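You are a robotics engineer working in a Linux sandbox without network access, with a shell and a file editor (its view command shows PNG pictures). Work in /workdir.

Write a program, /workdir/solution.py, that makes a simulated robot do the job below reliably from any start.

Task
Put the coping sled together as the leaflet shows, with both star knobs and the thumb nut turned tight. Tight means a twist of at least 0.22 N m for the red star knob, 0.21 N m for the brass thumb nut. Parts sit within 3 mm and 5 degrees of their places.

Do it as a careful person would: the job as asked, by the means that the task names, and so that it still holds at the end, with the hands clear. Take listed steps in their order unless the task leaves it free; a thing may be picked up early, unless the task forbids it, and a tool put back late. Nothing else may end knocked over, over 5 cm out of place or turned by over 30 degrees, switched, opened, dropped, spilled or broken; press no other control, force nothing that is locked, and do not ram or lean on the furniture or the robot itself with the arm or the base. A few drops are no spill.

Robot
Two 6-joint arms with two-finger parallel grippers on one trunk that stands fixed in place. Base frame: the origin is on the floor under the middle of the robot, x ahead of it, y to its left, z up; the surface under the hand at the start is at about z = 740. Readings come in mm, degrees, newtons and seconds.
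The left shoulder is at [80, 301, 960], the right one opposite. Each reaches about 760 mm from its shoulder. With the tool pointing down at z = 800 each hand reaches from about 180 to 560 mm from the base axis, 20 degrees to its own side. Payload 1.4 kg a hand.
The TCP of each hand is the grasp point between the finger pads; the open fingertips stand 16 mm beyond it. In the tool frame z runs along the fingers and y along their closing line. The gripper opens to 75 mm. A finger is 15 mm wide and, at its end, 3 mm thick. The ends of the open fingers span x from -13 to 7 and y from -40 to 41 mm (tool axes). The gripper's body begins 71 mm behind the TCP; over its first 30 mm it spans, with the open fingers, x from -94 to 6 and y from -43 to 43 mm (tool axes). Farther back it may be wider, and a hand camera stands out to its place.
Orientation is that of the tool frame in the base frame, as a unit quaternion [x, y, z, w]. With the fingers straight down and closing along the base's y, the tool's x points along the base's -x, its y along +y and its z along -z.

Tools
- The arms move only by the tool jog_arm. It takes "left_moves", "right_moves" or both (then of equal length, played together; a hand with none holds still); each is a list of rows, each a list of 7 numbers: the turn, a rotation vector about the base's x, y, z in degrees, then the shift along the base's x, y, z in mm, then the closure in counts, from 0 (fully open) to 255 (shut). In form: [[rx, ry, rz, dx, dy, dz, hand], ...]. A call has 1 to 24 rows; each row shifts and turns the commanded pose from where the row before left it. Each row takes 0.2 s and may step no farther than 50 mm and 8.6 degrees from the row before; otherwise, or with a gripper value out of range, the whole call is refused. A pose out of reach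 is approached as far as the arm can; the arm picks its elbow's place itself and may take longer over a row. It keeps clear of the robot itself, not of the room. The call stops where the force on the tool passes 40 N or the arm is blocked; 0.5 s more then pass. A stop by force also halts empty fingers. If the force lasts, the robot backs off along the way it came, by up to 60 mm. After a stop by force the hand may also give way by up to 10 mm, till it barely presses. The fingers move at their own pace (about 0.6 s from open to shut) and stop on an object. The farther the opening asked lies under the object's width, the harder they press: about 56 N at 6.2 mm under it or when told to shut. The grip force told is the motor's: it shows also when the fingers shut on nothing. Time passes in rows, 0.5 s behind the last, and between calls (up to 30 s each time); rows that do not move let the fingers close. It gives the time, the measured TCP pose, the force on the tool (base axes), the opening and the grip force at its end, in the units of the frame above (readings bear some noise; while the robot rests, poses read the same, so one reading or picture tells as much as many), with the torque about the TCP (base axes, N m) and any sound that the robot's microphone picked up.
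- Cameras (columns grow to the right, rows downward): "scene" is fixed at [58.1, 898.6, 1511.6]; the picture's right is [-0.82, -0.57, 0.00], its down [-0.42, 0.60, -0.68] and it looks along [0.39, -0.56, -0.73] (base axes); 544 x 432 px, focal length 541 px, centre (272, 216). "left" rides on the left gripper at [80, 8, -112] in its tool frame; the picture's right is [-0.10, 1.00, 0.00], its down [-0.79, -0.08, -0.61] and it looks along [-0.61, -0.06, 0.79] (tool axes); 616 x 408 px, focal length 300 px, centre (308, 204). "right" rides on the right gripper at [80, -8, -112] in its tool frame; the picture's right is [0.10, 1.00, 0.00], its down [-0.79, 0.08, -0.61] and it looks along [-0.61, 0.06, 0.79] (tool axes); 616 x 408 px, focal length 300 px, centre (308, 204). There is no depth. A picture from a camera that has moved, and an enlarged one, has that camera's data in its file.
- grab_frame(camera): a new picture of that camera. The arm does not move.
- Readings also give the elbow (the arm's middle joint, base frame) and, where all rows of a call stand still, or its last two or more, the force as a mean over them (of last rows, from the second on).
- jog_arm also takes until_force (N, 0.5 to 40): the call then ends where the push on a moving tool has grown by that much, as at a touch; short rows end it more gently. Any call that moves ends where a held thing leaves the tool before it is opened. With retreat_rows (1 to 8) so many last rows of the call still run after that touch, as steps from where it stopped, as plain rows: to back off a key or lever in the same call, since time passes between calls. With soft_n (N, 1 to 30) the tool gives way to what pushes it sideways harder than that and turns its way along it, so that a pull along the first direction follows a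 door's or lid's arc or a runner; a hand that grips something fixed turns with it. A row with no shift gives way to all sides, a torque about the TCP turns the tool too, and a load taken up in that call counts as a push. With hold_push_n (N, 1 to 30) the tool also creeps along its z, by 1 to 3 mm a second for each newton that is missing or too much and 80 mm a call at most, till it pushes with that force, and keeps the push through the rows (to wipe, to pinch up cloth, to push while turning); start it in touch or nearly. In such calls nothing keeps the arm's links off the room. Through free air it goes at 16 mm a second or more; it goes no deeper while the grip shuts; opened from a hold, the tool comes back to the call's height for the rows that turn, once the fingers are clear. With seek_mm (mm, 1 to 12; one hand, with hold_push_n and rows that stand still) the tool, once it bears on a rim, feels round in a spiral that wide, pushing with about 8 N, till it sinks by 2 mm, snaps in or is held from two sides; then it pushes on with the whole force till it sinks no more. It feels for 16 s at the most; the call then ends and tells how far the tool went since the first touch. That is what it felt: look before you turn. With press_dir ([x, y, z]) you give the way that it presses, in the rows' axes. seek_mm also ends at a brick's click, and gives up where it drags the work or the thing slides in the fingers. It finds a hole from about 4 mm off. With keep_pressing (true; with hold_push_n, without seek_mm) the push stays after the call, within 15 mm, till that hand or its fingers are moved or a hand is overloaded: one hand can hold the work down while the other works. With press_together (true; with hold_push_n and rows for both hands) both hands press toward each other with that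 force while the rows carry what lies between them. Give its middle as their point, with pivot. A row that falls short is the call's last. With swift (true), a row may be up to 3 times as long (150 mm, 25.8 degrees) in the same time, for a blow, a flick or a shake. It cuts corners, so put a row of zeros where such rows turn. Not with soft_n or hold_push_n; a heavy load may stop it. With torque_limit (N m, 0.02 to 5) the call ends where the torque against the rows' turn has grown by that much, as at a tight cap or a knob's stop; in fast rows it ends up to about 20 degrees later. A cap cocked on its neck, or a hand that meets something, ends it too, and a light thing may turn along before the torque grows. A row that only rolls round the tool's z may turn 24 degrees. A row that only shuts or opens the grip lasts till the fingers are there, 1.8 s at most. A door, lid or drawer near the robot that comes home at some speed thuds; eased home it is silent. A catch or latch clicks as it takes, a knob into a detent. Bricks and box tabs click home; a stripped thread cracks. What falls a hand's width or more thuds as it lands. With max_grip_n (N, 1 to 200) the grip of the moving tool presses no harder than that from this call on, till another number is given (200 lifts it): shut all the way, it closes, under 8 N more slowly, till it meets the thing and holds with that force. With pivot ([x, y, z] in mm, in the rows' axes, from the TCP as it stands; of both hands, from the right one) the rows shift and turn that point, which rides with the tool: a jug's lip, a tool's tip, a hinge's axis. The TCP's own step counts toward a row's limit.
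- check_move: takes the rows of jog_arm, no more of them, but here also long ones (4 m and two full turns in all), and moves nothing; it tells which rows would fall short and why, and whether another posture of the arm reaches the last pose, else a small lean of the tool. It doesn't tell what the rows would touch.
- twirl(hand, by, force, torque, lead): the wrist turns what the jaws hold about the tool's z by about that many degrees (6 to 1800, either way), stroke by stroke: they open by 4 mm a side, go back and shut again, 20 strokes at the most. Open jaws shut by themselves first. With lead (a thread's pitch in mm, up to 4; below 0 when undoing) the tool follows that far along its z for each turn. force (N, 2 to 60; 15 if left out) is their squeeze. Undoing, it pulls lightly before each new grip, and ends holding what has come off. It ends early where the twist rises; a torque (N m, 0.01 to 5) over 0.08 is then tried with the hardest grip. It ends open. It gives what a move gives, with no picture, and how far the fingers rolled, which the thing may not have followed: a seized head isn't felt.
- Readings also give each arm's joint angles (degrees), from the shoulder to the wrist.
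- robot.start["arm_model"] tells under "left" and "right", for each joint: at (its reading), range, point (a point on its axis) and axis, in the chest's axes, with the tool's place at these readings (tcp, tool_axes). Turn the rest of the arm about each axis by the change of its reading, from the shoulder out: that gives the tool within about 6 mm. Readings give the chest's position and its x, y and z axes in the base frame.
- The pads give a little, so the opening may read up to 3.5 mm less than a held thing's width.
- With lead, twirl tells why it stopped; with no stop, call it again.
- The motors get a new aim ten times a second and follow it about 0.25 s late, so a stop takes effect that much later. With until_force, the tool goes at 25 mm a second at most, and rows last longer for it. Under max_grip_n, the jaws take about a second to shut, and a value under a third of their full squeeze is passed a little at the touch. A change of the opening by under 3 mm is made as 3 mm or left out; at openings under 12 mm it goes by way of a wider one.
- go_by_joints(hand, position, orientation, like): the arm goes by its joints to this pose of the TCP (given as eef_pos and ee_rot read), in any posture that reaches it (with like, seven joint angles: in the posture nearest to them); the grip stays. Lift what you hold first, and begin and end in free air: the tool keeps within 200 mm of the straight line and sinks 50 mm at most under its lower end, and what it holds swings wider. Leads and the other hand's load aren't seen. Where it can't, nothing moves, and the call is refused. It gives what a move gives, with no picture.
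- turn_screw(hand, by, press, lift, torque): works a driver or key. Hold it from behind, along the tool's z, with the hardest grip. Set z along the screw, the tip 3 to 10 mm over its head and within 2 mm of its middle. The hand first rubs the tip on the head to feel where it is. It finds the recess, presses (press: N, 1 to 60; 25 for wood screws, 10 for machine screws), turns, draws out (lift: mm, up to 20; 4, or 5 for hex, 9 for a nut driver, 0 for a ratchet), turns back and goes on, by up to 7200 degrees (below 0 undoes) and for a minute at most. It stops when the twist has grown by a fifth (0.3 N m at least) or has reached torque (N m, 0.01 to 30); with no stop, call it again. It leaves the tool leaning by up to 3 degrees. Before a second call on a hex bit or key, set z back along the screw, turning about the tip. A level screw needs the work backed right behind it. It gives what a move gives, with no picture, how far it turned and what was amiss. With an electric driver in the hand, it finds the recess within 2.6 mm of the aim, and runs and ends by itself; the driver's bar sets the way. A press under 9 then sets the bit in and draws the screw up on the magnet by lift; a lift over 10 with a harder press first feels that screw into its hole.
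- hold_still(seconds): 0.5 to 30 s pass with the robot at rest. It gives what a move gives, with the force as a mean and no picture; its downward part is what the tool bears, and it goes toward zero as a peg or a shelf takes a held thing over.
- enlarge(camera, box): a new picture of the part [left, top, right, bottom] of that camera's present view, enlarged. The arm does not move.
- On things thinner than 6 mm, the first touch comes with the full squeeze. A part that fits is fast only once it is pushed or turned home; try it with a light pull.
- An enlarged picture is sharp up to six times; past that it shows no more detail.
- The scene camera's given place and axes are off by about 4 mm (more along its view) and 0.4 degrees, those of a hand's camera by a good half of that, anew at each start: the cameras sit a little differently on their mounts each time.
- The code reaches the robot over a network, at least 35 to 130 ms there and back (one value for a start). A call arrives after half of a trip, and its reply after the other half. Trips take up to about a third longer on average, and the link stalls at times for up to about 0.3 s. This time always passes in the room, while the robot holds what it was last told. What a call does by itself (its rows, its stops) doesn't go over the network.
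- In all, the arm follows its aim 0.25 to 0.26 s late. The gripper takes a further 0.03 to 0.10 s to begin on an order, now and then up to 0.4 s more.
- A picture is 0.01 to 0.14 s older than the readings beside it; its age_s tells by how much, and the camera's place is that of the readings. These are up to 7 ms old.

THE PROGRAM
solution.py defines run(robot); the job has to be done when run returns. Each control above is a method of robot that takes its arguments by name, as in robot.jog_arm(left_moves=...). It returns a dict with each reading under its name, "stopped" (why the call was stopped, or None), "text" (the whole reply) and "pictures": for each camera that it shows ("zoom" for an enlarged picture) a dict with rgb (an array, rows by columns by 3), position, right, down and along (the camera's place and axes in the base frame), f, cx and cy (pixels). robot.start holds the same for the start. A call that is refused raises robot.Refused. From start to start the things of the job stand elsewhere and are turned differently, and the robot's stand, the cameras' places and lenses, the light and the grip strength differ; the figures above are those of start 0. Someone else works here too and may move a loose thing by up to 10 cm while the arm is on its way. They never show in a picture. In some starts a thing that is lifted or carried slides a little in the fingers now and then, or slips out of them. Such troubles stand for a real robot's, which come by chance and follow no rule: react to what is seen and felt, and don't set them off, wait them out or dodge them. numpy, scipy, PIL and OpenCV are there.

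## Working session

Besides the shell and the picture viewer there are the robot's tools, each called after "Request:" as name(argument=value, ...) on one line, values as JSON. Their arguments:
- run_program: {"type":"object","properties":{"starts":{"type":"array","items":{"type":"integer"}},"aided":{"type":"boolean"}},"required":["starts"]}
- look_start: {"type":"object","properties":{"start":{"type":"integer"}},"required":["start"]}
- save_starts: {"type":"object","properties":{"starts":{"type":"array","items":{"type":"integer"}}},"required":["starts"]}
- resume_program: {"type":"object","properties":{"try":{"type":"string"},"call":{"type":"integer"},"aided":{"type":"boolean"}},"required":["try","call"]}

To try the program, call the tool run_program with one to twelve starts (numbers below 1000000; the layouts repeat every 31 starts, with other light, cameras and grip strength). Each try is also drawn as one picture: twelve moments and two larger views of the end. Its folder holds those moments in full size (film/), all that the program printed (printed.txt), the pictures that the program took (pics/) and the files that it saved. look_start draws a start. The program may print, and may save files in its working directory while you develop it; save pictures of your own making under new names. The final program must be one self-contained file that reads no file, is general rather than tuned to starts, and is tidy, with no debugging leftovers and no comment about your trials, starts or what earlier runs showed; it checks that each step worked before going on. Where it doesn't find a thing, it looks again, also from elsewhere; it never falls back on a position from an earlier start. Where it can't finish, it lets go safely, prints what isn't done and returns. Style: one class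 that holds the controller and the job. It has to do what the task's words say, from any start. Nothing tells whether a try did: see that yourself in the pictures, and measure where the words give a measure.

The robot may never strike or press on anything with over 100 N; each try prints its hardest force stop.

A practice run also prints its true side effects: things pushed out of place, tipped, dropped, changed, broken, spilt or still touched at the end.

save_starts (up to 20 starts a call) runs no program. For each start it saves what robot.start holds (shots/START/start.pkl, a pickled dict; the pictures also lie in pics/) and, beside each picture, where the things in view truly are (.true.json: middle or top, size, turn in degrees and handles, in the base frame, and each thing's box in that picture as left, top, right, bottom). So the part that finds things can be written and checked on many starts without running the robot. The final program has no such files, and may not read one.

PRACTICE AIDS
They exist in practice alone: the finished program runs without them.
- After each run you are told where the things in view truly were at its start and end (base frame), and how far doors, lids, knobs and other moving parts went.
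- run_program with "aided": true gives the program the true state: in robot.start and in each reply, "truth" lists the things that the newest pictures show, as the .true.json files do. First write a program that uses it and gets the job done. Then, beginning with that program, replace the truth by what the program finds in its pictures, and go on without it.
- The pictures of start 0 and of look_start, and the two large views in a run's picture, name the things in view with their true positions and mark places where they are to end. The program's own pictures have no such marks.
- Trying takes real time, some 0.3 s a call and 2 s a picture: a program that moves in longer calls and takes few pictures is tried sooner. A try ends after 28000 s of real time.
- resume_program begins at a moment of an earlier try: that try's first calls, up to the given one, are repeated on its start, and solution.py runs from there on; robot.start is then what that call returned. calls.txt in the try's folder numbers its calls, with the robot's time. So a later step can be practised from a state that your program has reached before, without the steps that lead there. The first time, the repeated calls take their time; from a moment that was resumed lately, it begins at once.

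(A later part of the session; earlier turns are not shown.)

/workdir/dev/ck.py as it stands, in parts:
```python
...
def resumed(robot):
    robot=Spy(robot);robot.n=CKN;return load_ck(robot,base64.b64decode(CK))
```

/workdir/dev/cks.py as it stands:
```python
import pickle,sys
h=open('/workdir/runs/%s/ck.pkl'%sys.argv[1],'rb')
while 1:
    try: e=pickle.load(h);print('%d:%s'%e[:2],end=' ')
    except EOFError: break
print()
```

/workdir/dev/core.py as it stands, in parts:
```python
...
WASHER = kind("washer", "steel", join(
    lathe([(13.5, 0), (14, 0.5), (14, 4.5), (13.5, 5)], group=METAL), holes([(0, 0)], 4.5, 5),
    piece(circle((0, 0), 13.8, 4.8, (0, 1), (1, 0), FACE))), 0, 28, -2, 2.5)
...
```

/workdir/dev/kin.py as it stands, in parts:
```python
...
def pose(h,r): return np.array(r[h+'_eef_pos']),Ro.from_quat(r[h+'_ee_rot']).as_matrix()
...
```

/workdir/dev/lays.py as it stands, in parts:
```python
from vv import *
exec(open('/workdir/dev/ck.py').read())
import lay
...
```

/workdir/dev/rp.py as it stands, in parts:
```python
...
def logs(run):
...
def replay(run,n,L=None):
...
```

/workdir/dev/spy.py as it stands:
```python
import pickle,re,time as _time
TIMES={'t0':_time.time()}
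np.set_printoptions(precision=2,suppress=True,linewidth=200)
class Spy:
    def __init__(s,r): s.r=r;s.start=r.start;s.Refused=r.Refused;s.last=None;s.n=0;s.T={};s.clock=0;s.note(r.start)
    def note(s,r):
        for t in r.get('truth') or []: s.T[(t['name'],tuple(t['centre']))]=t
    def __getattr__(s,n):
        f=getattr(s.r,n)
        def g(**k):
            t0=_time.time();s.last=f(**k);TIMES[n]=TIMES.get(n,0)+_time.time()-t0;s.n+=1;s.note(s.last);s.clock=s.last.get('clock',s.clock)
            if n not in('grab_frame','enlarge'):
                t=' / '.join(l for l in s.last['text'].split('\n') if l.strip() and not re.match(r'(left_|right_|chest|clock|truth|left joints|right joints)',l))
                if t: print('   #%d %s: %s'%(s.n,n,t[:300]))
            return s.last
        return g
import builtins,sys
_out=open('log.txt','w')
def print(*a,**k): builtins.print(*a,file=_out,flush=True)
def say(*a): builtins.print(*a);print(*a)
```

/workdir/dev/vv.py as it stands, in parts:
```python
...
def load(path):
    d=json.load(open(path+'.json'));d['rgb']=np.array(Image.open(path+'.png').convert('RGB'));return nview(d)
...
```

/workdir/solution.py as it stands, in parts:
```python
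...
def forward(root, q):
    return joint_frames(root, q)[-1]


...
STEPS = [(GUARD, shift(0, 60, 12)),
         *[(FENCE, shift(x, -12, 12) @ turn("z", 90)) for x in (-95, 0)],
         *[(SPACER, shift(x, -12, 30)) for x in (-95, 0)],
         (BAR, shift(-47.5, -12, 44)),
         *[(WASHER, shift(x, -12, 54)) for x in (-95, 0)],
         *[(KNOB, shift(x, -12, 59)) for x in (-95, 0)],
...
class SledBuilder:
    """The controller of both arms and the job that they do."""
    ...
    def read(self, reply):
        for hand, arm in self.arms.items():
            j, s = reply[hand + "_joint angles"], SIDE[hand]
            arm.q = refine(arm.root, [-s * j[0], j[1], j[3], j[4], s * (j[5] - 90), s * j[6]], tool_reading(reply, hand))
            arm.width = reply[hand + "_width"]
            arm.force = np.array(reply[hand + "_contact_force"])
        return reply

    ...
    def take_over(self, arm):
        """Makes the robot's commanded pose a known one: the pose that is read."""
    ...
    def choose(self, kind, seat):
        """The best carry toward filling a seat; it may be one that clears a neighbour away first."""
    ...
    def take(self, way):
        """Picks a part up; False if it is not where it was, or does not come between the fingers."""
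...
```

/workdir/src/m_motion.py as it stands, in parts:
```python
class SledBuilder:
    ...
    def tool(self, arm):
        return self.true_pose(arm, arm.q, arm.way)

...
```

```bash
cd /workdir && grep -nE "#(28[6-9]|29[0-7]) " runs/045_start101/log.txt | cut -c1-330; cat > /tmp/a.py <<'E'
import sys; sys.path.insert(0,'/workdir/dev')
from rp import *
L=logs('045_start101')
for n in (288,290,294,298):
    S,v=replay('045_start101',n,L); a=v.arm
    print(n, 'tool',S.tool(a)[:3,3], 'w',a.width, [ (p.pose[:3,3] if p.pose is not None else None) for p in S.parts if p.kind is WASHER], L[n]['file'])
E
dev/py /tmp/a.py; cat src/m_motion.py
```

```text
288 tool [ 481.56 -160.89  822.47] w 48.3 [array([ 496.59, -161.49,  755.2 ]), array([ 520.  , -216.27,  754.53])] /workdir/runs/045_start101/pics/318_zoom.png
290 tool [ 486.82 -154.67  775.14] w 48.3 [array([ 495.92, -160.84,  756.02]), array([ 520.  , -216.27,  754.53])] /workdir/runs/045_start101/pics/320_zoom.png
294 tool [ 493.37 -162.89  782.43] w 25.5 [array([ 495.66, -160.92,  755.38]), array([ 520.  , -216.27,  754.53])] /workdir/runs/045_start101/pics/324_zoom.png
298 tool [ 487.76 -146.48  816.37] w 48.5 [array([ 495.95, -161.25,  755.62]), array([ 520.  , -216.27,  754.53])] /workdir/runs/045_start101/pics/329_left.png


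class SledBuilder:
    """The controller of both arms and the job that they do."""

    def __init__(self, robot):
        self.robot = robot
        self.arms = {}
        for i, (hand, side) in enumerate(SIDE.items()):
            lens = read_picture(robot.start["pictures"][hand])
            mount = inv(tool_reading(robot.start, hand)) @ lens.pose
            self.arms[hand] = Record(
                name=hand, root=shift(60, side * 300, 960), lens=lens, told_mount=mount, mount=mount,
                wood=wood_colour([lens]), closure=0, held=None, parked=False, way=np.zeros(6),
                friction=np.c_[np.zeros(6), FRICTION], doubt=np.tile(np.eye(2) * 0.09, (6, 1, 1)),
                errors=3 + len(ERROR_MEAN) * i + np.arange(len(ERROR_MEAN)))
        self.parts = [Record(kind=kind, pose=None, level=0.0, spread=None, in_camera=None, mounted=False, seat=None, moves=0)
                      for kind, _ in STEPS]
        self.base, self.table, self.fixtures = False, None, {"trunk": (on_table(0, 0), TRUNK_SKIN)}
        self.steps, self.failed = list(STEPS), []
        self.read(robot.start)
        self.state = np.r_[np.zeros(3), ERROR_MEAN, ERROR_MEAN]
        self.covariance = np.diag(np.r_[60, 60, 10, ERROR_SPREAD, ERROR_SPREAD] ** 2)
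        for arm in self.arms.values():
            self.trust_start(arm)

    # ------------------------------------------------------------ readings and their errors

    def read(self, reply):
        for hand, arm in self.arms.items():
            j, s = reply[hand + "_joint angles"], SIDE[hand]
            arm.q = refine(arm.root, [-s * j[0], j[1], j[3], j[4], s * (j[5] - 90), s * j[6]], tool_reading(reply, hand))
            arm.width = reply[hand + "_width"]
            arm.force = np.array(reply[hand + "_contact_force"])
        return reply

    def correction(self, arm, q, way, state=None):
        """What the links' true angles have beyond the motors' readings: offset, play and sag."""
        errors = (self.state if state is None else state)[arm.errors]
        load = weight_on_joints(q)
        return errors[:6] - errors[6:12] * way + np.array([0, errors[12] * load[0], 0, errors[13] * load[1], 0, 0])

    def root(self, arm, state=None):
        errors = (self.state if state is None else state)[arm.errors]
        return arm.root @ from_vector(np.r_[errors[14:16], 0, errors[16:]])

    def true_pose(self, arm, q, way, state=None):
        return forward(self.root(arm, state), q + self.correction(arm, q, way, state))

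    def angles(self, arm):
        return arm.q + self.correction(arm, arm.q, arm.way)

    def tool(self, arm):
        return self.true_pose(arm, arm.q, arm.way)

    def rates(self, arm, function):
        """How a function of the state changes with the base's pose and with an arm's errors."""
        here = function(self.state)
        rates = np.zeros((len(here), len(self.state)))
        for i in (0, 1, 2, *arm.errors):
            rates[:, i] = (function(self.state + 0.01 * np.eye(len(self.state))[i]) - here) / 0.01
        return rates

    def update(self, rates, surprise, spread, left):
        """Corrects the state by a measurement that had that spread beforehand and has that much left."""
        gain = self.covariance @ rates.T @ inv(spread)
        self.state = self.state + gain @ surprise
        self.covariance = self.covariance - gain @ (spread - left) @ gain.T

    def trust_start(self, arm):
        """In its start posture an arm's grasp point is close to where it is read."""
        def miss(state):
            return gap(forward(arm.root, arm.q), self.true_pose(arm, arm.q, arm.way, state))[3:]

        rates = self.rates(arm, miss)
        self.update(rates, -miss(self.state), rates @ self.covariance @ rates.T + np.eye(3) * 2 ** 2, 0)

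    def solve(self, arm, pose):
        """True joint angles for a tool pose, or None where the motors cannot get there."""
        angles = inverse(self.root(arm), pose)
        return angles if angles is not None and self.room_in_joints(arm, angles) > 0 else None

    def room_in_joints(self, arm, angles):
        q = angles - self.state[arm.errors[:6]]
        return np.minimum(q - JOINT_LOW, JOINT_HIGH - q).min()

    # ------------------------------------------------------------ motion

    def take_over(self, arm):
        """Makes the robot's commanded pose a known one: the pose that is read."""
        pose, q, s = forward(arm.root, arm.q), arm.q, SIDE[arm.name]
        arm.command = q.copy()
        with suppress(self.robot.Refused):
            self.read(self.robot.go_by_joints(
                hand=arm.name, position=pose[:3, 3].tolist(),
                orientation=Rotation.from_matrix(pose[:3, :3]).as_quat().tolist(),
                like=[float(a) for a in (-s * q[0], q[1], 0, q[2], q[3], 90 + s * q[4], s * q[5])]))

    def play(self, arm, commands, hold=0, **options):
        """Sends joint commands as rows; tells whether they all ran."""
        rows, scale = [], 3 if options.get("swift") else 1
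        for command in commands:
            start = arm.command
            step = gap(forward(arm.root, start), forward(arm.root, command))
            count = int(max(norm(step[:3]) / 8.2, norm(step[3:]) / 47) / scale) + 1
            poses = [forward(arm.root, q) for q in np.linspace(start, command, count + 1)]
            rows += [[*map(float, gap(a, b)), arm.closure] for a, b in zip(poses, poses[1:])]
            arm.command = command
        rows += [[0.0] * 6 + [arm.closure]] * hold
        for i in range(0, len(rows), 24):
            reply = self.read(self.robot.jog_arm(**{arm.name + "_moves": rows[i:i + 24]}, **options))
            dropped = arm.held and arm.width < arm.held.kind.width / 2
            if dropped or reply["stopped"] or "out of reach" in reply["text"]:
                self.take_over(arm)
                if dropped:
                    raise InterruptedError(f"the {arm.held.kind.name} has slipped out")
                return False
        return True

    def drive(self, arm, path, pace=1.0, hold=1, free=True, bearing=0.0, **options):
        """Follows true joint angles, bearing down with so many N.

        Each motor is led by as much as its friction takes; idle ones are left slack.
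        """
        before, here, way = arm.q, self.angles(arm), np.zeros(6)
        commands, command, travel = [], arm.q + self.trail(arm, arm.q, 0, bearing), np.zeros(6)
        for angles in timed(arm.root, [here, *path], pace):
            moving = np.abs(angles - here) > 0.04
            travel = np.where(moving & (np.sign(angles - here) != way), 0, travel) + np.abs(angles - here) * moving
            way, here = np.where(moving, np.sign(angles - here), way), np.where(moving, angles, here)
            led = here - self.correction(arm, here, way) + self.trail(arm, here, way, bearing)
            command = np.where(moving, led, command).clip(JOINT_LOW - LEAD_ROOM, JOINT_HIGH + LEAD_ROOM)
            commands.append(command)
        done = self.play(arm, commands, hold, **options)
        change = arm.q - before
        arm.way = np.where(travel > 1, way, (arm.way + change / ERROR_MEAN[6:12]).clip(-1, 1))
        self.age_calibration(arm, np.abs(change))
        if done and free:
            self.learn_friction(arm, np.abs(change), way)
        return done

    @staticmethod
    def trail(arm, q, way, bearing):
        """How far the joints stay behind their commands when they slide that way and the hand bears down."""
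        loaded = -bearing * np.degrees(jacobian(arm.root, q)[5]) / 1000 / STIFFNESS if bearing else 0
        return loaded + arm.friction[:, 0] + arm.friction[:, 1] * friction_scale(q) * way

    def learn_friction(self, arm, change, way):
        """Updates each joint's bias and friction from how far it rests behind its command."""
        for j in np.flatnonzero(way):
            doubt = arm.doubt[j] + np.eye(2) * (0.05 ** 2 + min(change[j] * 0.008, 0.15) ** 2)
            h = np.array([1, way[j] * friction_scale(arm.q)[j]])
            gain = doubt @ h / (h @ doubt @ h + (0.17 if change[j] > 0.08 else 0.05) ** 2)
            arm.friction[j] += gain * np.clip(arm.command[j] - arm.q[j] - h @ arm.friction[j], -0.7, 0.7)
            arm.friction[j] = arm.friction[j].clip((-1.5, 0.15), (1.5, 3.0))
            arm.doubt[j] = doubt - np.outer(gain, h @ doubt)

    def age_calibration(self, arm, moved):
        offsets = arm.errors[:6]
        self.covariance[offsets, offsets] += np.minimum(0.02 + 0.003 * moved, 0.08) ** 2

    def fingers(self, arm, opening):
        """Opens to that many mm, or shuts."""
        arm.closure = closure_for(opening)
        for _ in range(3):
            if self.play(arm, [], hold=1 if opening else 2):
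                break
```

```bash
cd /workdir && cat dev/trace.py; ls runs/045_start101 | grep -v jpg; grep -n "#2[89]" runs/045_start101/log.txt | cut -c1-250 | head; cat dev/ck.py
```

```text
import time,os
def _wrap(name,fmt):
    f=getattr(SledBuilder,name)
    def g(S,*a,**k):
        t=time.process_time();r=f(S,*a,**k)
        try: m=fmt(S,r,*a,**k)
        except Exception as e: m='fmt error %r'%e
        if m is not None: print('[%d %.0fs] %s %s'%(S.robot.n,S.robot.clock,name,m))
        return r
    setattr(SledBuilder,name,g)
LASTFIT=[None]
_fit=fit
def fit(shape,colour,views,prior,spread,blockers=(),reach=6.0,start=None,riders=()):
    r=_fit(shape,colour,views,prior,spread,blockers,reach,start,riders);r.d=to_vector(inv(prior)@r.pose);LASTFIT[0]=r
    if DRAW and shape is BASE: paint(views[-1],shape,r.pose,blockers,'base',riders)
    return r
_fp=fit_part
def fit_part(kind,view,prior,spread,blockers,reach):
    global DRAW
    d=DRAW;DRAW=0;r=_fp(kind,view,prior,spread,blockers,reach);DRAW=d;r.d=to_vector(inv(prior)@r.pose);LASTFIT[0]=r
    if spread[2,2]!=64: paint(view,kind.shape,r.pose,blockers,kind.name.split()[-1])
    return r
DRAW=1
_look=SledBuilder.look
def look(S,*a,**k):
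    v=_look(S,*a,**k);v.n=S.robot.n;return v
SledBuilder.look=look
def _f():
    r=LASTFIT[0];return 'sh %.2f/%.2f n %d d %s'%(r.share,r.ends,r.count,r.d.round(1))
LOG=[]
def look(S,arm,*a,**k):
    v=_look(S,arm,*a,**k);v.n=S.robot.n
    LOG.append(dict(n=v.n,h=arm.name,q=v.q.copy(),way=v.way.copy(),width=v.opening,state=S.state.copy(),cov=S.covariance.astype(np.float32),mount=arm.mount,wood=arm.wood,base=S.base,table=S.table,
        fix={k:f[0] for k,f in S.fixtures.items()},parts=[dict(pose=p.pose,mounted=p.mounted,seat=p.seat,in_camera=p.in_camera,held=p is arm.held,rest=getattr(p,'rest',None)) for p in S.parts],
        pic=dict(f=v.f,centre=v.centre,pose=v.pose)))
    with open('views.pkl','ab') as f: pickle.dump(LOG.pop(),f)
    return v
SledBuilder.look=look

def paint(v,shape,pose,blockers,tag,riders=()):
    im=v.raw.astype(np.uint8).copy()
    for sh,po,me in [(shape,pose,0)]+[(p.kind.shape,pose@p.seat,p) for p in riders if p.kind.span]:
        P,N,G=contour(sh,po,list(blockers)+[b for p in riders if p is not me for b in moved(p.kind.shape.solids,pose@p.seat)])
        for u,g in zip(project(v,apply(po,P)),G):
            if abs(u).max()<1e4: cv2.circle(im,(int((u[0]-.5)*16),int((u[1]-.5)*16)),16,[(0,255,0),(0,255,255),(255,255,0),(255,0,255),(0,0,255)][g],-1,cv2.LINE_AA,4)
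    cv2.imwrite('f%04d_%s.jpg'%(v.n,tag),im[...,::-1])
_wrap('measure_loose',lambda S,r,*a:_f())
_wrap('measure_held',lambda S,r,arm,*a,**k:'%s w %.1f %s'%(r,arm.width,_f()))
_wrap('misfit',lambda S,r,arm,goal:'z%.0f %s | %s'%(goal[2,3],None if r[1] is None else r[1].round(1),_f()))
_wrap('lower',lambda S,r,arm,s:'%s %.1f'%(r,S.height_over(arm,s)))
_wrap('enter',lambda S,r,*a:r)
_wrap('sink',lambda S,r,arm,s,h,b=0:'to %.0f b%.0f got %.1f %s'%(h,b,r,to_vector(inv(S.base_pose()@s)@nearest_twin(arm.held.kind,S.held_pose(arm),S.base_pose()@s,True))[[0,1,3,4]].round(1)))
_wrap('wiggle',lambda S,r,*a:'')
_wrap('aim',lambda S,r,*a:r)
_wrap('check_seat',lambda S,r,*a:'%s %s'%(r,_f()))
_wrap('inspect',lambda S,r,*a:'%s %s'%(None if r is None else r.round(1),_f()))
_wrap('plan_strokes',lambda S,r,*a:r and (r.arm.name,r.tilt,r.start,r.end,round(r.cost,1)))
_tw=[]
def _t(S,r,way,b):
    a=way.arm;_tw.append('%.2f/%.0f'%(r,S.hand_yaw(way)))
_wrap('twist',_t)
def _st(S,r,way,h,y):
    m='%s h %.1f from %.0f to %.0f w %.1f: %s'%(r,h,y,S.hand_yaw(way),way.arm.width,' '.join(_tw));_tw.clear();return m
_wrap('stroke',_st)
_wrap('screw_down',lambda S,r,*a:r)
_wrap('take',lambda S,r,*a:r)
_wrap('thread_on',lambda S,r,*a:r)
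_mount=SledBuilder.mount
def mount(S,kind,seat):
    save_ck(S,kind.name.split()[-1]);r=_mount(S,kind,seat);print('[%d %.0fs] mount %s %s'%(S.robot.n,S.robot.clock,kind.name,r));return r
SledBuilder.mount=mount
def _w(w): return '%s %s t%d%s c%.1f%s'%(w.part.kind.name.split()[-1],w.hand[0],w.tilt,'k%d'%w.skew if w.skew else '',w.cost,'' if w.seated else ' relay')
_carry=SledBuilder.carry
def carry(S,way,*a):
    print('[%d %.0fs] choose %s'%(S.robot.n,S.robot.clock,_w(way)))
    print('True [',way.part.pose[:3,3].round(),round(yaw_of(way.part.pose)),'h',way.heading,'to',way.target[:3,3].round(),round(yaw_of(way.target)))
    return _carry(S,way,*a)
SledBuilder.carry=carry
_wrap('choose',lambda S,r,k,s:None if r else 'NONE '+k.name)
_wrap('search',lambda S,r,p:'%s %s'%(p.kind.name,r and p.pose[:3,3].round()))
_wrap('search_base',lambda S,r:'%s %s'%(r,S.state[:3].round(1)))
_wrap('review',lambda S,r,*a:str(r))
_wrap('put_by',lambda S,r,*a:'')
_wrap('set_down',lambda S,r,*a:None if r else 'False')
_wrap('slide_base',lambda S,r,g:'%s %s wanted %s %.0f'%(r,S.state[:3].round(1),g[:2,3].round(),yaw_of(g)))
def _ps(S,r):
    save_ck(S,'slide');return '%s %d parts'%(gap(S.base_pose(),r.goal)[2:5].round(),len(r.parts))
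_wrap('plan_slide',_ps)
_wrap('look_round',lambda S,r,*a:'%s %s %s'%(r,S.state[:3].round(),' '.join(p.kind.name for p in S.parts if p.pose is None)))
_wrap('route',lambda S,r,*a:None if r else 'None')
calls.txt
ck.pkl
film
film.png
log.txt
pics
printed.txt
solution.py
views.pkl
import pickle,io,zlib,base64
def _shared():
    d={k.name:k for k in KINDS};d.update(board=BOARD_SKIN,leaflet=LEAFLET_SKIN,trunk=TRUNK_SKIN);return d
def dump_ck(S):
    ids={id(v):k for k,v in _shared().items()}
    class P(pickle.Pickler):
        def persistent_id(s,o):
            if id(o) in ids: return ids[id(o)]
            if o is Record: return 'Record'
            if isinstance(o,np.ndarray) and o.ndim==3 and o.shape[0]>100: return 'none'
    f=io.BytesIO();P(f).dump({k:v for k,v in S.__dict__.items() if k!='robot' and not callable(v)});return zlib.compress(f.getvalue())
def load_ck(robot,b):
    sh=dict(_shared(),Record=Record,none=None)
    class U(pickle.Unpickler):
        def persistent_load(s,k): return sh[k]
    S=SledBuilder.__new__(SledBuilder);S.__dict__.update(U(io.BytesIO(zlib.decompress(b))).load());S.robot=robot;return S
def save_ck(S,tag=''):
    with open('ck.pkl','ab') as f: pickle.dump((S.robot.n,tag,dump_ck(S)),f)
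def resumed(robot):
    robot=Spy(robot);robot.n=CKN;return load_ck(robot,base64.b64decode(CK))
```

```bash
cd /workdir && cat dev/t22.py dev/build.py; python3 dev/cks.py 045_start101; cat runs/045_start101/printed.txt | head; cat > /tmp/a.py <<'E'
import json,glob
for f in sorted(glob.glob('/workdir/runs/045_start101/pics/32[0-6]_*.json')):
    d=json.load(open(f)); print(f.split('/')[-1], {k:d[k] for k in d if k in('position','along','age_s')})
E
python3 /tmp/a.py
```

```text
import traceback
def _loud(name):
    f=getattr(SledBuilder,name)
    def g(S):
        try: return f(S)
        except Exception: say(traceback.format_exc());raise
    setattr(SledBuilder,name,g)
_loud('assemble');_loud('withdraw')
def run(robot):
    if 'CK' in globals():
        S=resumed(robot);S.read(S.robot.hold_still(seconds=.5));S.steps=STEPS[sum(p.mounted for p in S.parts):]
        for arm in S.arms.values(): S.take_over(arm)
        while S.steps and S.mount(*S.steps[0]): S.steps.pop(0)
        S.withdraw()
    else:
        S=SledBuilder(Spy(robot));S.build()
    say('mounted',sum(p.mounted for p in S.parts),'left',len(S.steps),'cpu',round(_time.process_time()))
import sys,glob,pickle,base64
parts=[open(f).read() for f in sorted(glob.glob('/workdir/src/[a-z]_*.py'))]
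s=''.join(parts)
open('/workdir/dev/core.py','w').write(s)
for f in sys.argv[1:]:
    if ':' in f:
        run,n=f.split(':');h=open(f'/workdir/runs/{run}/ck.pkl','rb');b=None
        while 1:
            try: e=pickle.load(h)
            except EOFError: break
            if e[0]==int(n): b=e[2]
        s+='\n\nCKN=%s\nCK=%r\n'%(n,base64.b64encode(b))
    else: s+='\n\n'+open(f).read()
open('/workdir/solution.py','w').write(s)
37:slide 52:slide 52:guard 93:block 129:block 171:spacer 203:spacer 237:bar 285:washer 345:washer 
mounted 7 left 5 cpu 200
320_zoom.json {'position': [378.6, -89.5, 829.0], 'along': [0.774, -0.5847, -0.2431], 'age_s': 0.035}
324_zoom.json {'position': [383.1, -98.1, 833.3], 'along': [0.7804, -0.5935, -0.1968], 'age_s': 0.02}
```

```bash
cd /workdir && cat > dev/verbose.py <<'E'
_play=SledBuilder.play
def play(S,arm,commands,hold=0,**o):
    q0=arm.q.copy();c0=arm.command.copy();t0=S.tool(arm)[:3,3]
    r=_play(S,arm,commands,hold,**o)
    print('   play#%d %s clo %d cmd %s -> %s | q %s -> %s | tool %s -> %s cmdpos %s f %s w %.1f'%(S.robot.n,r,arm.closure,c0.round(1),arm.command.round(1),q0.round(1),arm.q.round(1),t0.round(1),S.tool(arm)[:3,3].round(1),(forward(arm.root,arm.command)[:3,3]-forward(arm.root,arm.q)[:3,3]).round(1),arm.force.round(0),arm.width))
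    return r
SledBuilder.play=play
E
cat > dev/t23.py <<'E'
def run(robot):
    S=resumed(robot);S.read(S.robot.hold_still(seconds=.5));S.steps=STEPS[sum(p.mounted for p in S.parts):]
    for arm in S.arms.values(): S.take_over(arm)
    way=S.choose(*S.steps[0]); print(S.take(way))
E
python3 dev/build.py dev/spy.py dev/ck.py dev/trace.py dev/verbose.py 045_start101:285 dev/t23.py && python3 -m py_compile solution.py && echo ok
```

```text
ok
```

Request:
resume_program(try="045_start101", call=285)

```text
start 101: the program ran to its end; ended at 375 s after 13 calls; force stops 0; side effects: cs washer0 is still touched; picture: runs/046_start101/film.png
truly, at the start (base frame, mm): green sled base middle [489.0, 16.0, 787.0], turned -97.0 degrees; cherry fence block middle [429.0, 220.0, 749.0], turned -88.0 degrees; black spacer middle [292.0, 123.0, 747.0], turned 54.0 degrees; thick steel washer middle [496.0, -165.0, 759.0], turned -67.0 degrees; cherry fence block middle [317.0, 273.0, 749.0], turned -92.0 degrees; black spacer middle [441.0, -361.0, 747.0], turned 107.0 degrees; thick steel washer middle [519.0, -220.0, 759.0], turned -67.0 degrees; blue clamp bar middle [370.0, 453.0, 745.0], turned -85.0 degrees; walnut grip middle [379.0, -215.0, 775.0], turned 77.0 degrees; orange chip guard middle [499.0, 400.0, 761.0], turned -123.0 degrees; red star knob middle [663.0, -236.0, 752.0], turned 83.0 degrees; red star knob middle [506.0, -428.0, 752.0], turned 160.0 degrees; brass thumb nut middle [323.0, -167.0, 748.0], turned -170.0 degrees; peg board middle [508.0, -193.0, 751.0], turned -67.0 degrees; leaflet middle [697.0, 52.0, 873.0], turned -90.0 degrees
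truly, at the end (base frame, mm): green sled base middle [411.0, 38.0, 787.0], turned -97.0 degrees; cherry fence block middle [412.0, 134.0, 761.0], turned -97.0 degrees; black spacer middle [411.0, 134.0, 777.0], turned 56.0 degrees; thick steel washer middle [499.0, -168.0, 824.0], turned -67.0 degrees; cherry fence block middle [399.0, 40.0, 761.0], turned -97.0 degrees; thick steel washer middle [519.0, -220.0, 759.0], turned -67.0 degrees; blue clamp bar middle [405.0, 87.0, 789.0], turned 83.0 degrees; walnut grip middle [379.0, -215.0, 775.0], turned 77.0 degrees; orange chip guard middle [472.0, 31.0, 773.0], turned -97.0 degrees; red star knob middle [663.0, -236.0, 752.0], turned 83.0 degrees; red star knob middle [506.0, -428.0, 752.0], turned 160.0 degrees; brass thumb nut middle [323.0, -167.0, 748.0], turned -170.0 degrees; peg board middle [508.0, -193.0, 751.0], turned -67.0 degrees; leaflet middle [697.0, 52.0, 873.0], turned -90.0 degrees
truly, parts that move: third cupboard door turns from 0 (shut) to 105 (open) degrees: 0 at the start, 0 to 0 on the way, 0 at the end
```

```bash
cd /workdir && cat runs/046_start101/log.txt | cut -c1-400
```

```text
   play#289 True clo 91 cmd [-31.4  29.1  95.6  45.4 -15.8 -66.2] -> [-50.1  69.8  37.6  35.6   9.1  16. ] | q [-31.5  29.2  95.6  45.2 -15.8 -66.1] -> [-49.8  68.6  35.7  37.8   7.9  15.1] | tool [403.5  89.8 850.8] -> [ 478.5 -162.5  821.5] cmdpos [ -1.    1.8 -20.8] f [ 1. -0.  3.] w 48.3
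[291 365s] measure_loose sh 1.00/1.00 n 48 d [ 0.3 -0.1 -0.   1.2 -0.7 -1. ]
   play#292 True clo 91 cmd [-50.1  69.8  37.6  35.6   9.1  16. ] -> [-48.5  73.2  40.2  29.5   6.5  14. ] | q [-49.9  68.7  35.4  37.7   8.1  15.1] -> [-48.9  71.3  40.   30.4   7.6  14.7] | tool [ 481.8 -161.1  823.7] -> [ 491.2 -155.6  782. ] cmdpos [ -1.    4.  -20.5] f [-2.  2.  2.] w 48.3
[293 369s] measure_loose sh 1.00/1.00 n 48 d [ 0.2 -0.2 -0.   1.1 -1.2 -1.6]
   play#294 True clo 91 cmd [-48.5  73.2  40.2  29.5   6.5  14. ] -> [-49.5  74.2  40.9  28.1   7.7  14. ] | q [-48.9  71.2  39.9  30.4   7.7  14.8] -> [-49.2  72.7  39.9  29.8   7.8  14.8] | tool [ 489.3 -157.7  782.5] -> [ 485.1 -158.3  768.6] cmdpos [ -4.    0.4 -19. ] f [-4.  3.  3.] w 48.3
   play#295 True clo 255 cmd [-49.5  74.2  40.9  28.1   7.7  14. ] -> [-49.5  74.2  40.9  28.1   7.7  14. ] | q [-49.2  72.7  39.9  29.8   7.8  14.8] -> [-49.3  72.7  39.9  29.7   7.8  14.6] | tool [ 487.5 -156.   768.5] -> [ 487.7 -156.3  768.6] cmdpos [ -4.2   0.7 -19.1] f [-2.  2.  2.] w 25.5
[296 372s] measure_held True w 25.5 sh 1.00/1.00 n 30 d [ 0.6  0.  -0.   0.4  0.3 -0.4]
   play#297 True clo 255 cmd [-49.5  74.2  40.9  28.1   7.7  14. ] -> [-48.4  67.5  32.   40.1   6.7  13.8] | q [-49.2  72.7  39.8  29.7   7.9  14.6] -> [-48.7  68.8  34.7  38.3   7.5  14.4] | tool [ 488.5 -156.3  768.8] -> [ 490.5 -153.3  826. ] cmdpos [ 4.5 -2.7 27.3] f [-6.  6. -4.] w 25.5
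[298 375s] measure_held True w 25.5 sh 1.00/1.00 n 30 d [ 0.1 -0.1 -0.   0.3 -0.2 -0.1]
[298 375s] take True
True
```

```bash
cd /workdir && cat > solution.py <<'E'
import time
def run(robot):
    s=robot.start
    print({k:v for k,v in s.items() if k.startswith('left_') or k in('clock','stopped')})
    print(s.get('text','')[:600] if 'left_eef' not in s.get('text','')[:50] else '')
    r=robot.hold_still(seconds=2)
    print({k:v for k,v in r.items() if k.startswith('left_') or k in('clock','stopped')})
E
echo ok
```

```text
ok
```

Request:
resume_program(try="045_start101", call=291)

```text
start 101: the program ran to its end; ended at 373 s after 1 calls; force stops 0; side effects: none; picture: runs/047_start101/film.png
truly, at the start (base frame, mm): green sled base middle [489.0, 16.0, 787.0], turned -97.0 degrees; cherry fence block middle [429.0, 220.0, 749.0], turned -88.0 degrees; black spacer middle [292.0, 123.0, 747.0], turned 54.0 degrees; thick steel washer middle [496.0, -165.0, 759.0], turned -67.0 degrees; cherry fence block middle [317.0, 273.0, 749.0], turned -92.0 degrees; black spacer middle [441.0, -361.0, 747.0], turned 107.0 degrees; thick steel washer middle [519.0, -220.0, 759.0], turned -67.0 degrees; blue clamp bar middle [370.0, 453.0, 745.0], turned -85.0 degrees; walnut grip middle [379.0, -215.0, 775.0], turned 77.0 degrees; orange chip guard middle [499.0, 400.0, 761.0], turned -123.0 degrees; red star knob middle [663.0, -236.0, 752.0], turned 83.0 degrees; red star knob middle [506.0, -428.0, 752.0], turned 160.0 degrees; brass thumb nut middle [323.0, -167.0, 748.0], turned -170.0 degrees; peg board middle [508.0, -193.0, 751.0], turned -67.0 degrees; leaflet middle [697.0, 52.0, 873.0], turned -90.0 degrees
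truly, at the end (base frame, mm): green sled base middle [411.0, 38.0, 787.0], turned -97.0 degrees; cherry fence block middle [412.0, 134.0, 761.0], turned -97.0 degrees; black spacer middle [411.0, 134.0, 777.0], turned 56.0 degrees; thick steel washer middle [496.0, -165.0, 759.0], turned -67.0 degrees; cherry fence block middle [399.0, 40.0, 761.0], turned -97.0 degrees; thick steel washer middle [519.0, -220.0, 759.0], turned -67.0 degrees; blue clamp bar middle [405.0, 87.0, 789.0], turned 83.0 degrees; walnut grip middle [379.0, -215.0, 775.0], turned 77.0 degrees; orange chip guard middle [472.0, 31.0, 773.0], turned -97.0 degrees; red star knob middle [663.0, -236.0, 752.0], turned 83.0 degrees; red star knob middle [506.0, -428.0, 752.0], turned 160.0 degrees; brass thumb nut middle [323.0, -167.0, 748.0], turned -170.0 degrees; peg board middle [508.0, -193.0, 751.0], turned -67.0 degrees; leaflet middle [697.0, 52.0, 873.0], turned -90.0 degrees
{'stopped': None, 'clock': 370.2, 'left_eef_pos': [482.5, -171.2, 781.7], 'left_ee_rot': [0.259, 0.909, -0.113, 0.305], 'left_contact_force': [-9.2, 11.4, 0.9], 'left_mean force': [-9.37, 11.64, 1.83], 'left_torque': [0.04, 0.14, -0.04], 'left_width': 48.3, 'left_gripper_force': 0.1, 'left_joint angles': [49.2, 72.5, 0.0, 40.5, 29.6, 98.0, 14.8], 'left_elbow': [237.9, 93.9, 1039.1]}

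{'stopped': None, 'clock': 372.8, 'left_eef_pos': [482.6, -171.5, 781.8], 'left_ee_rot': [0.259, 0.909, -0.114, 0.306], 'left_contact_force': [-9.2, 10.7, 1.7], 'left_mean force': [-9.1, 11.15, 1.74], 'left_torque': [0.04, 0.18, -0.05], 'left_width': 48.3, 'left_gripper_force': 0.0, 'left_joint angles': [49.2, 72.6, 0.0, 40.5, 29.6, 98.0, 14.8], 'left_elbow': [237.9, 93.9, 1039.1]}
```

Request:
resume_program(try="045_start101", call=292)

```text
start 101: the program ran to its end; ended at 374 s after 1 calls; force stops 0; side effects: none; picture: runs/048_start101/film.png
truly, at the start (base frame, mm): green sled base middle [489.0, 16.0, 787.0], turned -97.0 degrees; cherry fence block middle [429.0, 220.0, 749.0], turned -88.0 degrees; black spacer middle [292.0, 123.0, 747.0], turned 54.0 degrees; thick steel washer middle [496.0, -165.0, 759.0], turned -67.0 degrees; cherry fence block middle [317.0, 273.0, 749.0], turned -92.0 degrees; black spacer middle [441.0, -361.0, 747.0], turned 107.0 degrees; thick steel washer middle [519.0, -220.0, 759.0], turned -67.0 degrees; blue clamp bar middle [370.0, 453.0, 745.0], turned -85.0 degrees; walnut grip middle [379.0, -215.0, 775.0], turned 77.0 degrees; orange chip guard middle [499.0, 400.0, 761.0], turned -123.0 degrees; red star knob middle [663.0, -236.0, 752.0], turned 83.0 degrees; red star knob middle [506.0, -428.0, 752.0], turned 160.0 degrees; brass thumb nut middle [323.0, -167.0, 748.0], turned -170.0 degrees; peg board middle [508.0, -193.0, 751.0], turned -67.0 degrees; leaflet middle [697.0, 52.0, 873.0], turned -90.0 degrees
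truly, at the end (base frame, mm): green sled base middle [411.0, 38.0, 787.0], turned -97.0 degrees; cherry fence block middle [412.0, 134.0, 761.0], turned -97.0 degrees; black spacer middle [411.0, 134.0, 777.0], turned 56.0 degrees; thick steel washer middle [496.0, -165.0, 759.0], turned -67.0 degrees; cherry fence block middle [399.0, 40.0, 761.0], turned -97.0 degrees; thick steel washer middle [519.0, -220.0, 759.0], turned -67.0 degrees; blue clamp bar middle [405.0, 87.0, 789.0], turned 83.0 degrees; walnut grip middle [379.0, -215.0, 775.0], turned 77.0 degrees; orange chip guard middle [472.0, 31.0, 773.0], turned -97.0 degrees; red star knob middle [663.0, -236.0, 752.0], turned 83.0 degrees; red star knob middle [506.0, -428.0, 752.0], turned 160.0 degrees; brass thumb nut middle [323.0, -167.0, 748.0], turned -170.0 degrees; peg board middle [508.0, -193.0, 751.0], turned -67.0 degrees; leaflet middle [697.0, 52.0, 873.0], turned -90.0 degrees
{'stopped': None, 'clock': 371.8, 'left_eef_pos': [485.4, -173.5, 787.6], 'left_ee_rot': [0.258, 0.907, -0.119, 0.312], 'left_contact_force': [-0.4, 0.3, -4.7], 'left_mean force': [-0.15, 0.11, -3.87], 'left_torque': [0.07, 0.01, 0.13], 'left_width': 48.3, 'left_gripper_force': 0.1, 'left_joint angles': [49.1, 72.2, 0.0, 40.2, 29.2, 97.6, 14.6], 'left_elbow': [237.9, 94.9, 1041.1]}

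{'stopped': None, 'clock': 374.4, 'left_eef_pos': [485.8, -173.9, 788.7], 'left_ee_rot': [0.258, 0.906, -0.12, 0.312], 'left_contact_force': [-0.8, 0.0, -3.7], 'left_mean force': [-0.17, 0.36, -3.79], 'left_torque': [0.07, 0.0, 0.09], 'left_width': 48.3, 'left_gripper_force': 0.1, 'left_joint angles': [49.1, 72.2, 0.0, 40.2, 29.2, 97.6, 14.6], 'left_elbow': [237.9, 94.9, 1041.1]}
```

Request:
resume_program(try="045_start101", call=293)

```text
start 101: the program ran to its end; ended at 376 s after 1 calls; force stops 0; side effects: cs washer0 is still touched; picture: runs/049_start101/film.png
truly, at the start (base frame, mm): green sled base middle [489.0, 16.0, 787.0], turned -97.0 degrees; cherry fence block middle [429.0, 220.0, 749.0], turned -88.0 degrees; black spacer middle [292.0, 123.0, 747.0], turned 54.0 degrees; thick steel washer middle [496.0, -165.0, 759.0], turned -67.0 degrees; cherry fence block middle [317.0, 273.0, 749.0], turned -92.0 degrees; black spacer middle [441.0, -361.0, 747.0], turned 107.0 degrees; thick steel washer middle [519.0, -220.0, 759.0], turned -67.0 degrees; blue clamp bar middle [370.0, 453.0, 745.0], turned -85.0 degrees; walnut grip middle [379.0, -215.0, 775.0], turned 77.0 degrees; orange chip guard middle [499.0, 400.0, 761.0], turned -123.0 degrees; red star knob middle [663.0, -236.0, 752.0], turned 83.0 degrees; red star knob middle [506.0, -428.0, 752.0], turned 160.0 degrees; brass thumb nut middle [323.0, -167.0, 748.0], turned -170.0 degrees; peg board middle [508.0, -193.0, 751.0], turned -67.0 degrees; leaflet middle [697.0, 52.0, 873.0], turned -90.0 degrees
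truly, at the end (base frame, mm): green sled base middle [411.0, 38.0, 787.0], turned -97.0 degrees; cherry fence block middle [412.0, 134.0, 761.0], turned -97.0 degrees; black spacer middle [411.0, 134.0, 777.0], turned 56.0 degrees; thick steel washer middle [500.0, -170.0, 772.0], turned -67.0 degrees; cherry fence block middle [399.0, 40.0, 761.0], turned -97.0 degrees; thick steel washer middle [520.0, -221.0, 759.0], turned -68.0 degrees; blue clamp bar middle [405.0, 87.0, 789.0], turned 83.0 degrees; walnut grip middle [379.0, -215.0, 775.0], turned 77.0 degrees; orange chip guard middle [472.0, 31.0, 773.0], turned -97.0 degrees; red star knob middle [663.0, -236.0, 752.0], turned 83.0 degrees; red star knob middle [506.0, -428.0, 752.0], turned 160.0 degrees; brass thumb nut middle [323.0, -167.0, 748.0], turned -170.0 degrees; peg board middle [508.0, -193.0, 751.0], turned -68.0 degrees; leaflet middle [697.0, 52.0, 873.0], turned -90.0 degrees
{'stopped': None, 'clock': 373.1, 'left_eef_pos': [489.7, -178.8, 800.5], 'left_ee_rot': [0.255, 0.902, -0.128, 0.325], 'left_contact_force': [9.6, -11.3, -3.0], 'left_mean force': [7.68, -9.02, -2.61], 'left_torque': [0.1, 0.06, 0.11], 'left_width': 25.5, 'left_gripper_force': 55.3, 'left_joint angles': [49.1, 71.4, 0.0, 39.9, 28.5, 97.7, 14.6], 'left_elbow': [236.9, 95.9, 1044.1]}

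{'stopped': None, 'clock': 375.7, 'left_eef_pos': [489.7, -178.9, 800.7], 'left_ee_rot': [0.255, 0.902, -0.128, 0.325], 'left_contact_force': [9.7, -10.9, -2.4], 'left_mean force': [9.38, -11.11, -2.18], 'left_torque': [0.07, 0.06, 0.08], 'left_width': 25.5, 'left_gripper_force': 55.2, 'left_joint angles': [49.1, 71.3, 0.0, 39.9, 28.5, 97.7, 14.6], 'left_elbow': [236.9, 95.9, 1044.1]}
```

```bash
cd /workdir && cat dev/sm.py | head -60; grep -lE "slip|left the tool|leaves the tool|thud" runs/0[34]*/log.txt | head -20; grep -hE "slip|left the tool|leaves the tool|thud" runs/0[34]*/log.txt | cut -c1-260 | head -20
```

```text
import sys,re,glob
V=len(sys.argv)>2
for d in sorted(glob.glob('/workdir/runs/%s*'%sys.argv[1])):
    print('==',d.split('/')[-1],end='');k=0;last='';L=open(d+'/log.txt').read().split('\n');ns=0;stops=0;tw=''
    OLD=0
    def vec(r): return [float(x) for x in re.search(r'\[(.*?)\]',r)[1].split()]
    for l in L:
        m=re.match(r'\[(\d+) (\d+)s\] (\w+) ?(.*)',l)
        if not m:
            if 'torque grew' in l: stops+=1
            elif l and not re.match(r'True \[|.* done |.*hardest at \d+ N$',l): print(' {%s}'%l.strip()[:90],end='')
            continue
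        n,t,w,r=m.groups();sh=re.search(r'sh ([\d.]+)/([\d.]+)',r)
        if w=='plan':
            if OLD: print('\n%s %ss %s'%(n,t,re.sub(r"np\.\w+|array|[()',]",'',r)[:34]),end=' |')
            continue
        if w=='choose': print('\n%s %ss %s'%(n,t,r),end=' |')
        elif w=='misfit':
            k+=1;last=r.split('|')[0]
            if sh and float(sh[1])<.7: print(' B%s:%s'%(n,sh[1]),end='')
        elif w in('measure_loose','measure_held'):
            dd=vec(r[r.index(' d ['):])
            if float(sh[1])<.8 or float(sh[2])<.7 or 'False' in r or (w=='measure_held' and max(map(abs,dd[3:]))>2): print(' %s%s:%s/%s%s'%(w[8].upper(),n,sh[1],sh[2],'F'*('False' in r)),dd[3:],end='')
        elif w=='aim': print(' a%d'%k,end='');k=0
        elif w=='enter': print(' in%s'%vec(last)[3:] if r=='True' and V else ' in' if r=='True' else ' OUT%s%s'%(n,vec(last)[3:] if '[' in last else ''),end='');k=0
        elif w=='sink': pass
        elif w=='wiggle': print(' ~',end='')
        elif w=='lower': print(' low',r.replace('True ',''),end='')
        elif w=='inspect':
            ins=r
            if r.startswith('None'): print(' I%s:%s'%(n,r),end='')
        elif w=='stroke':
            ns+=1;tw=r
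            if ns==1: print(' h0',r.split()[2],end='')
        elif w=='screw_down': print(' screw',r,ns,'strokes',stops,'stops',tw[tw.find('h '):tw.find('from')],tw[-30:],end='');ns=stops=0
        elif w=='check_seat': print(' seat',r[0],*(vec(ins)[3:] if ins[0]=='[' else ''),end='');k=0
        elif w in('take','thread_on','mount'):
            if 'False' in r: print(' %s%s:F'%(w,n),end='')
        elif w=='plan_strokes': print(' '+re.sub(r"np\.\w+|[()',]|\.0",'',r),end='')
        else: print(' <%s %s %s>'%(n,w,r[:100]),end='')
    print()
runs/043_start37/log.txt
   #60 jog_arm: stopped in row 6 (left hand): the held thing left the tool; the commanded pose is now the measured one
   #73 jog_arm: stopped in row 5 (left hand): the held thing left the tool; the commanded pose is now the measured one
```

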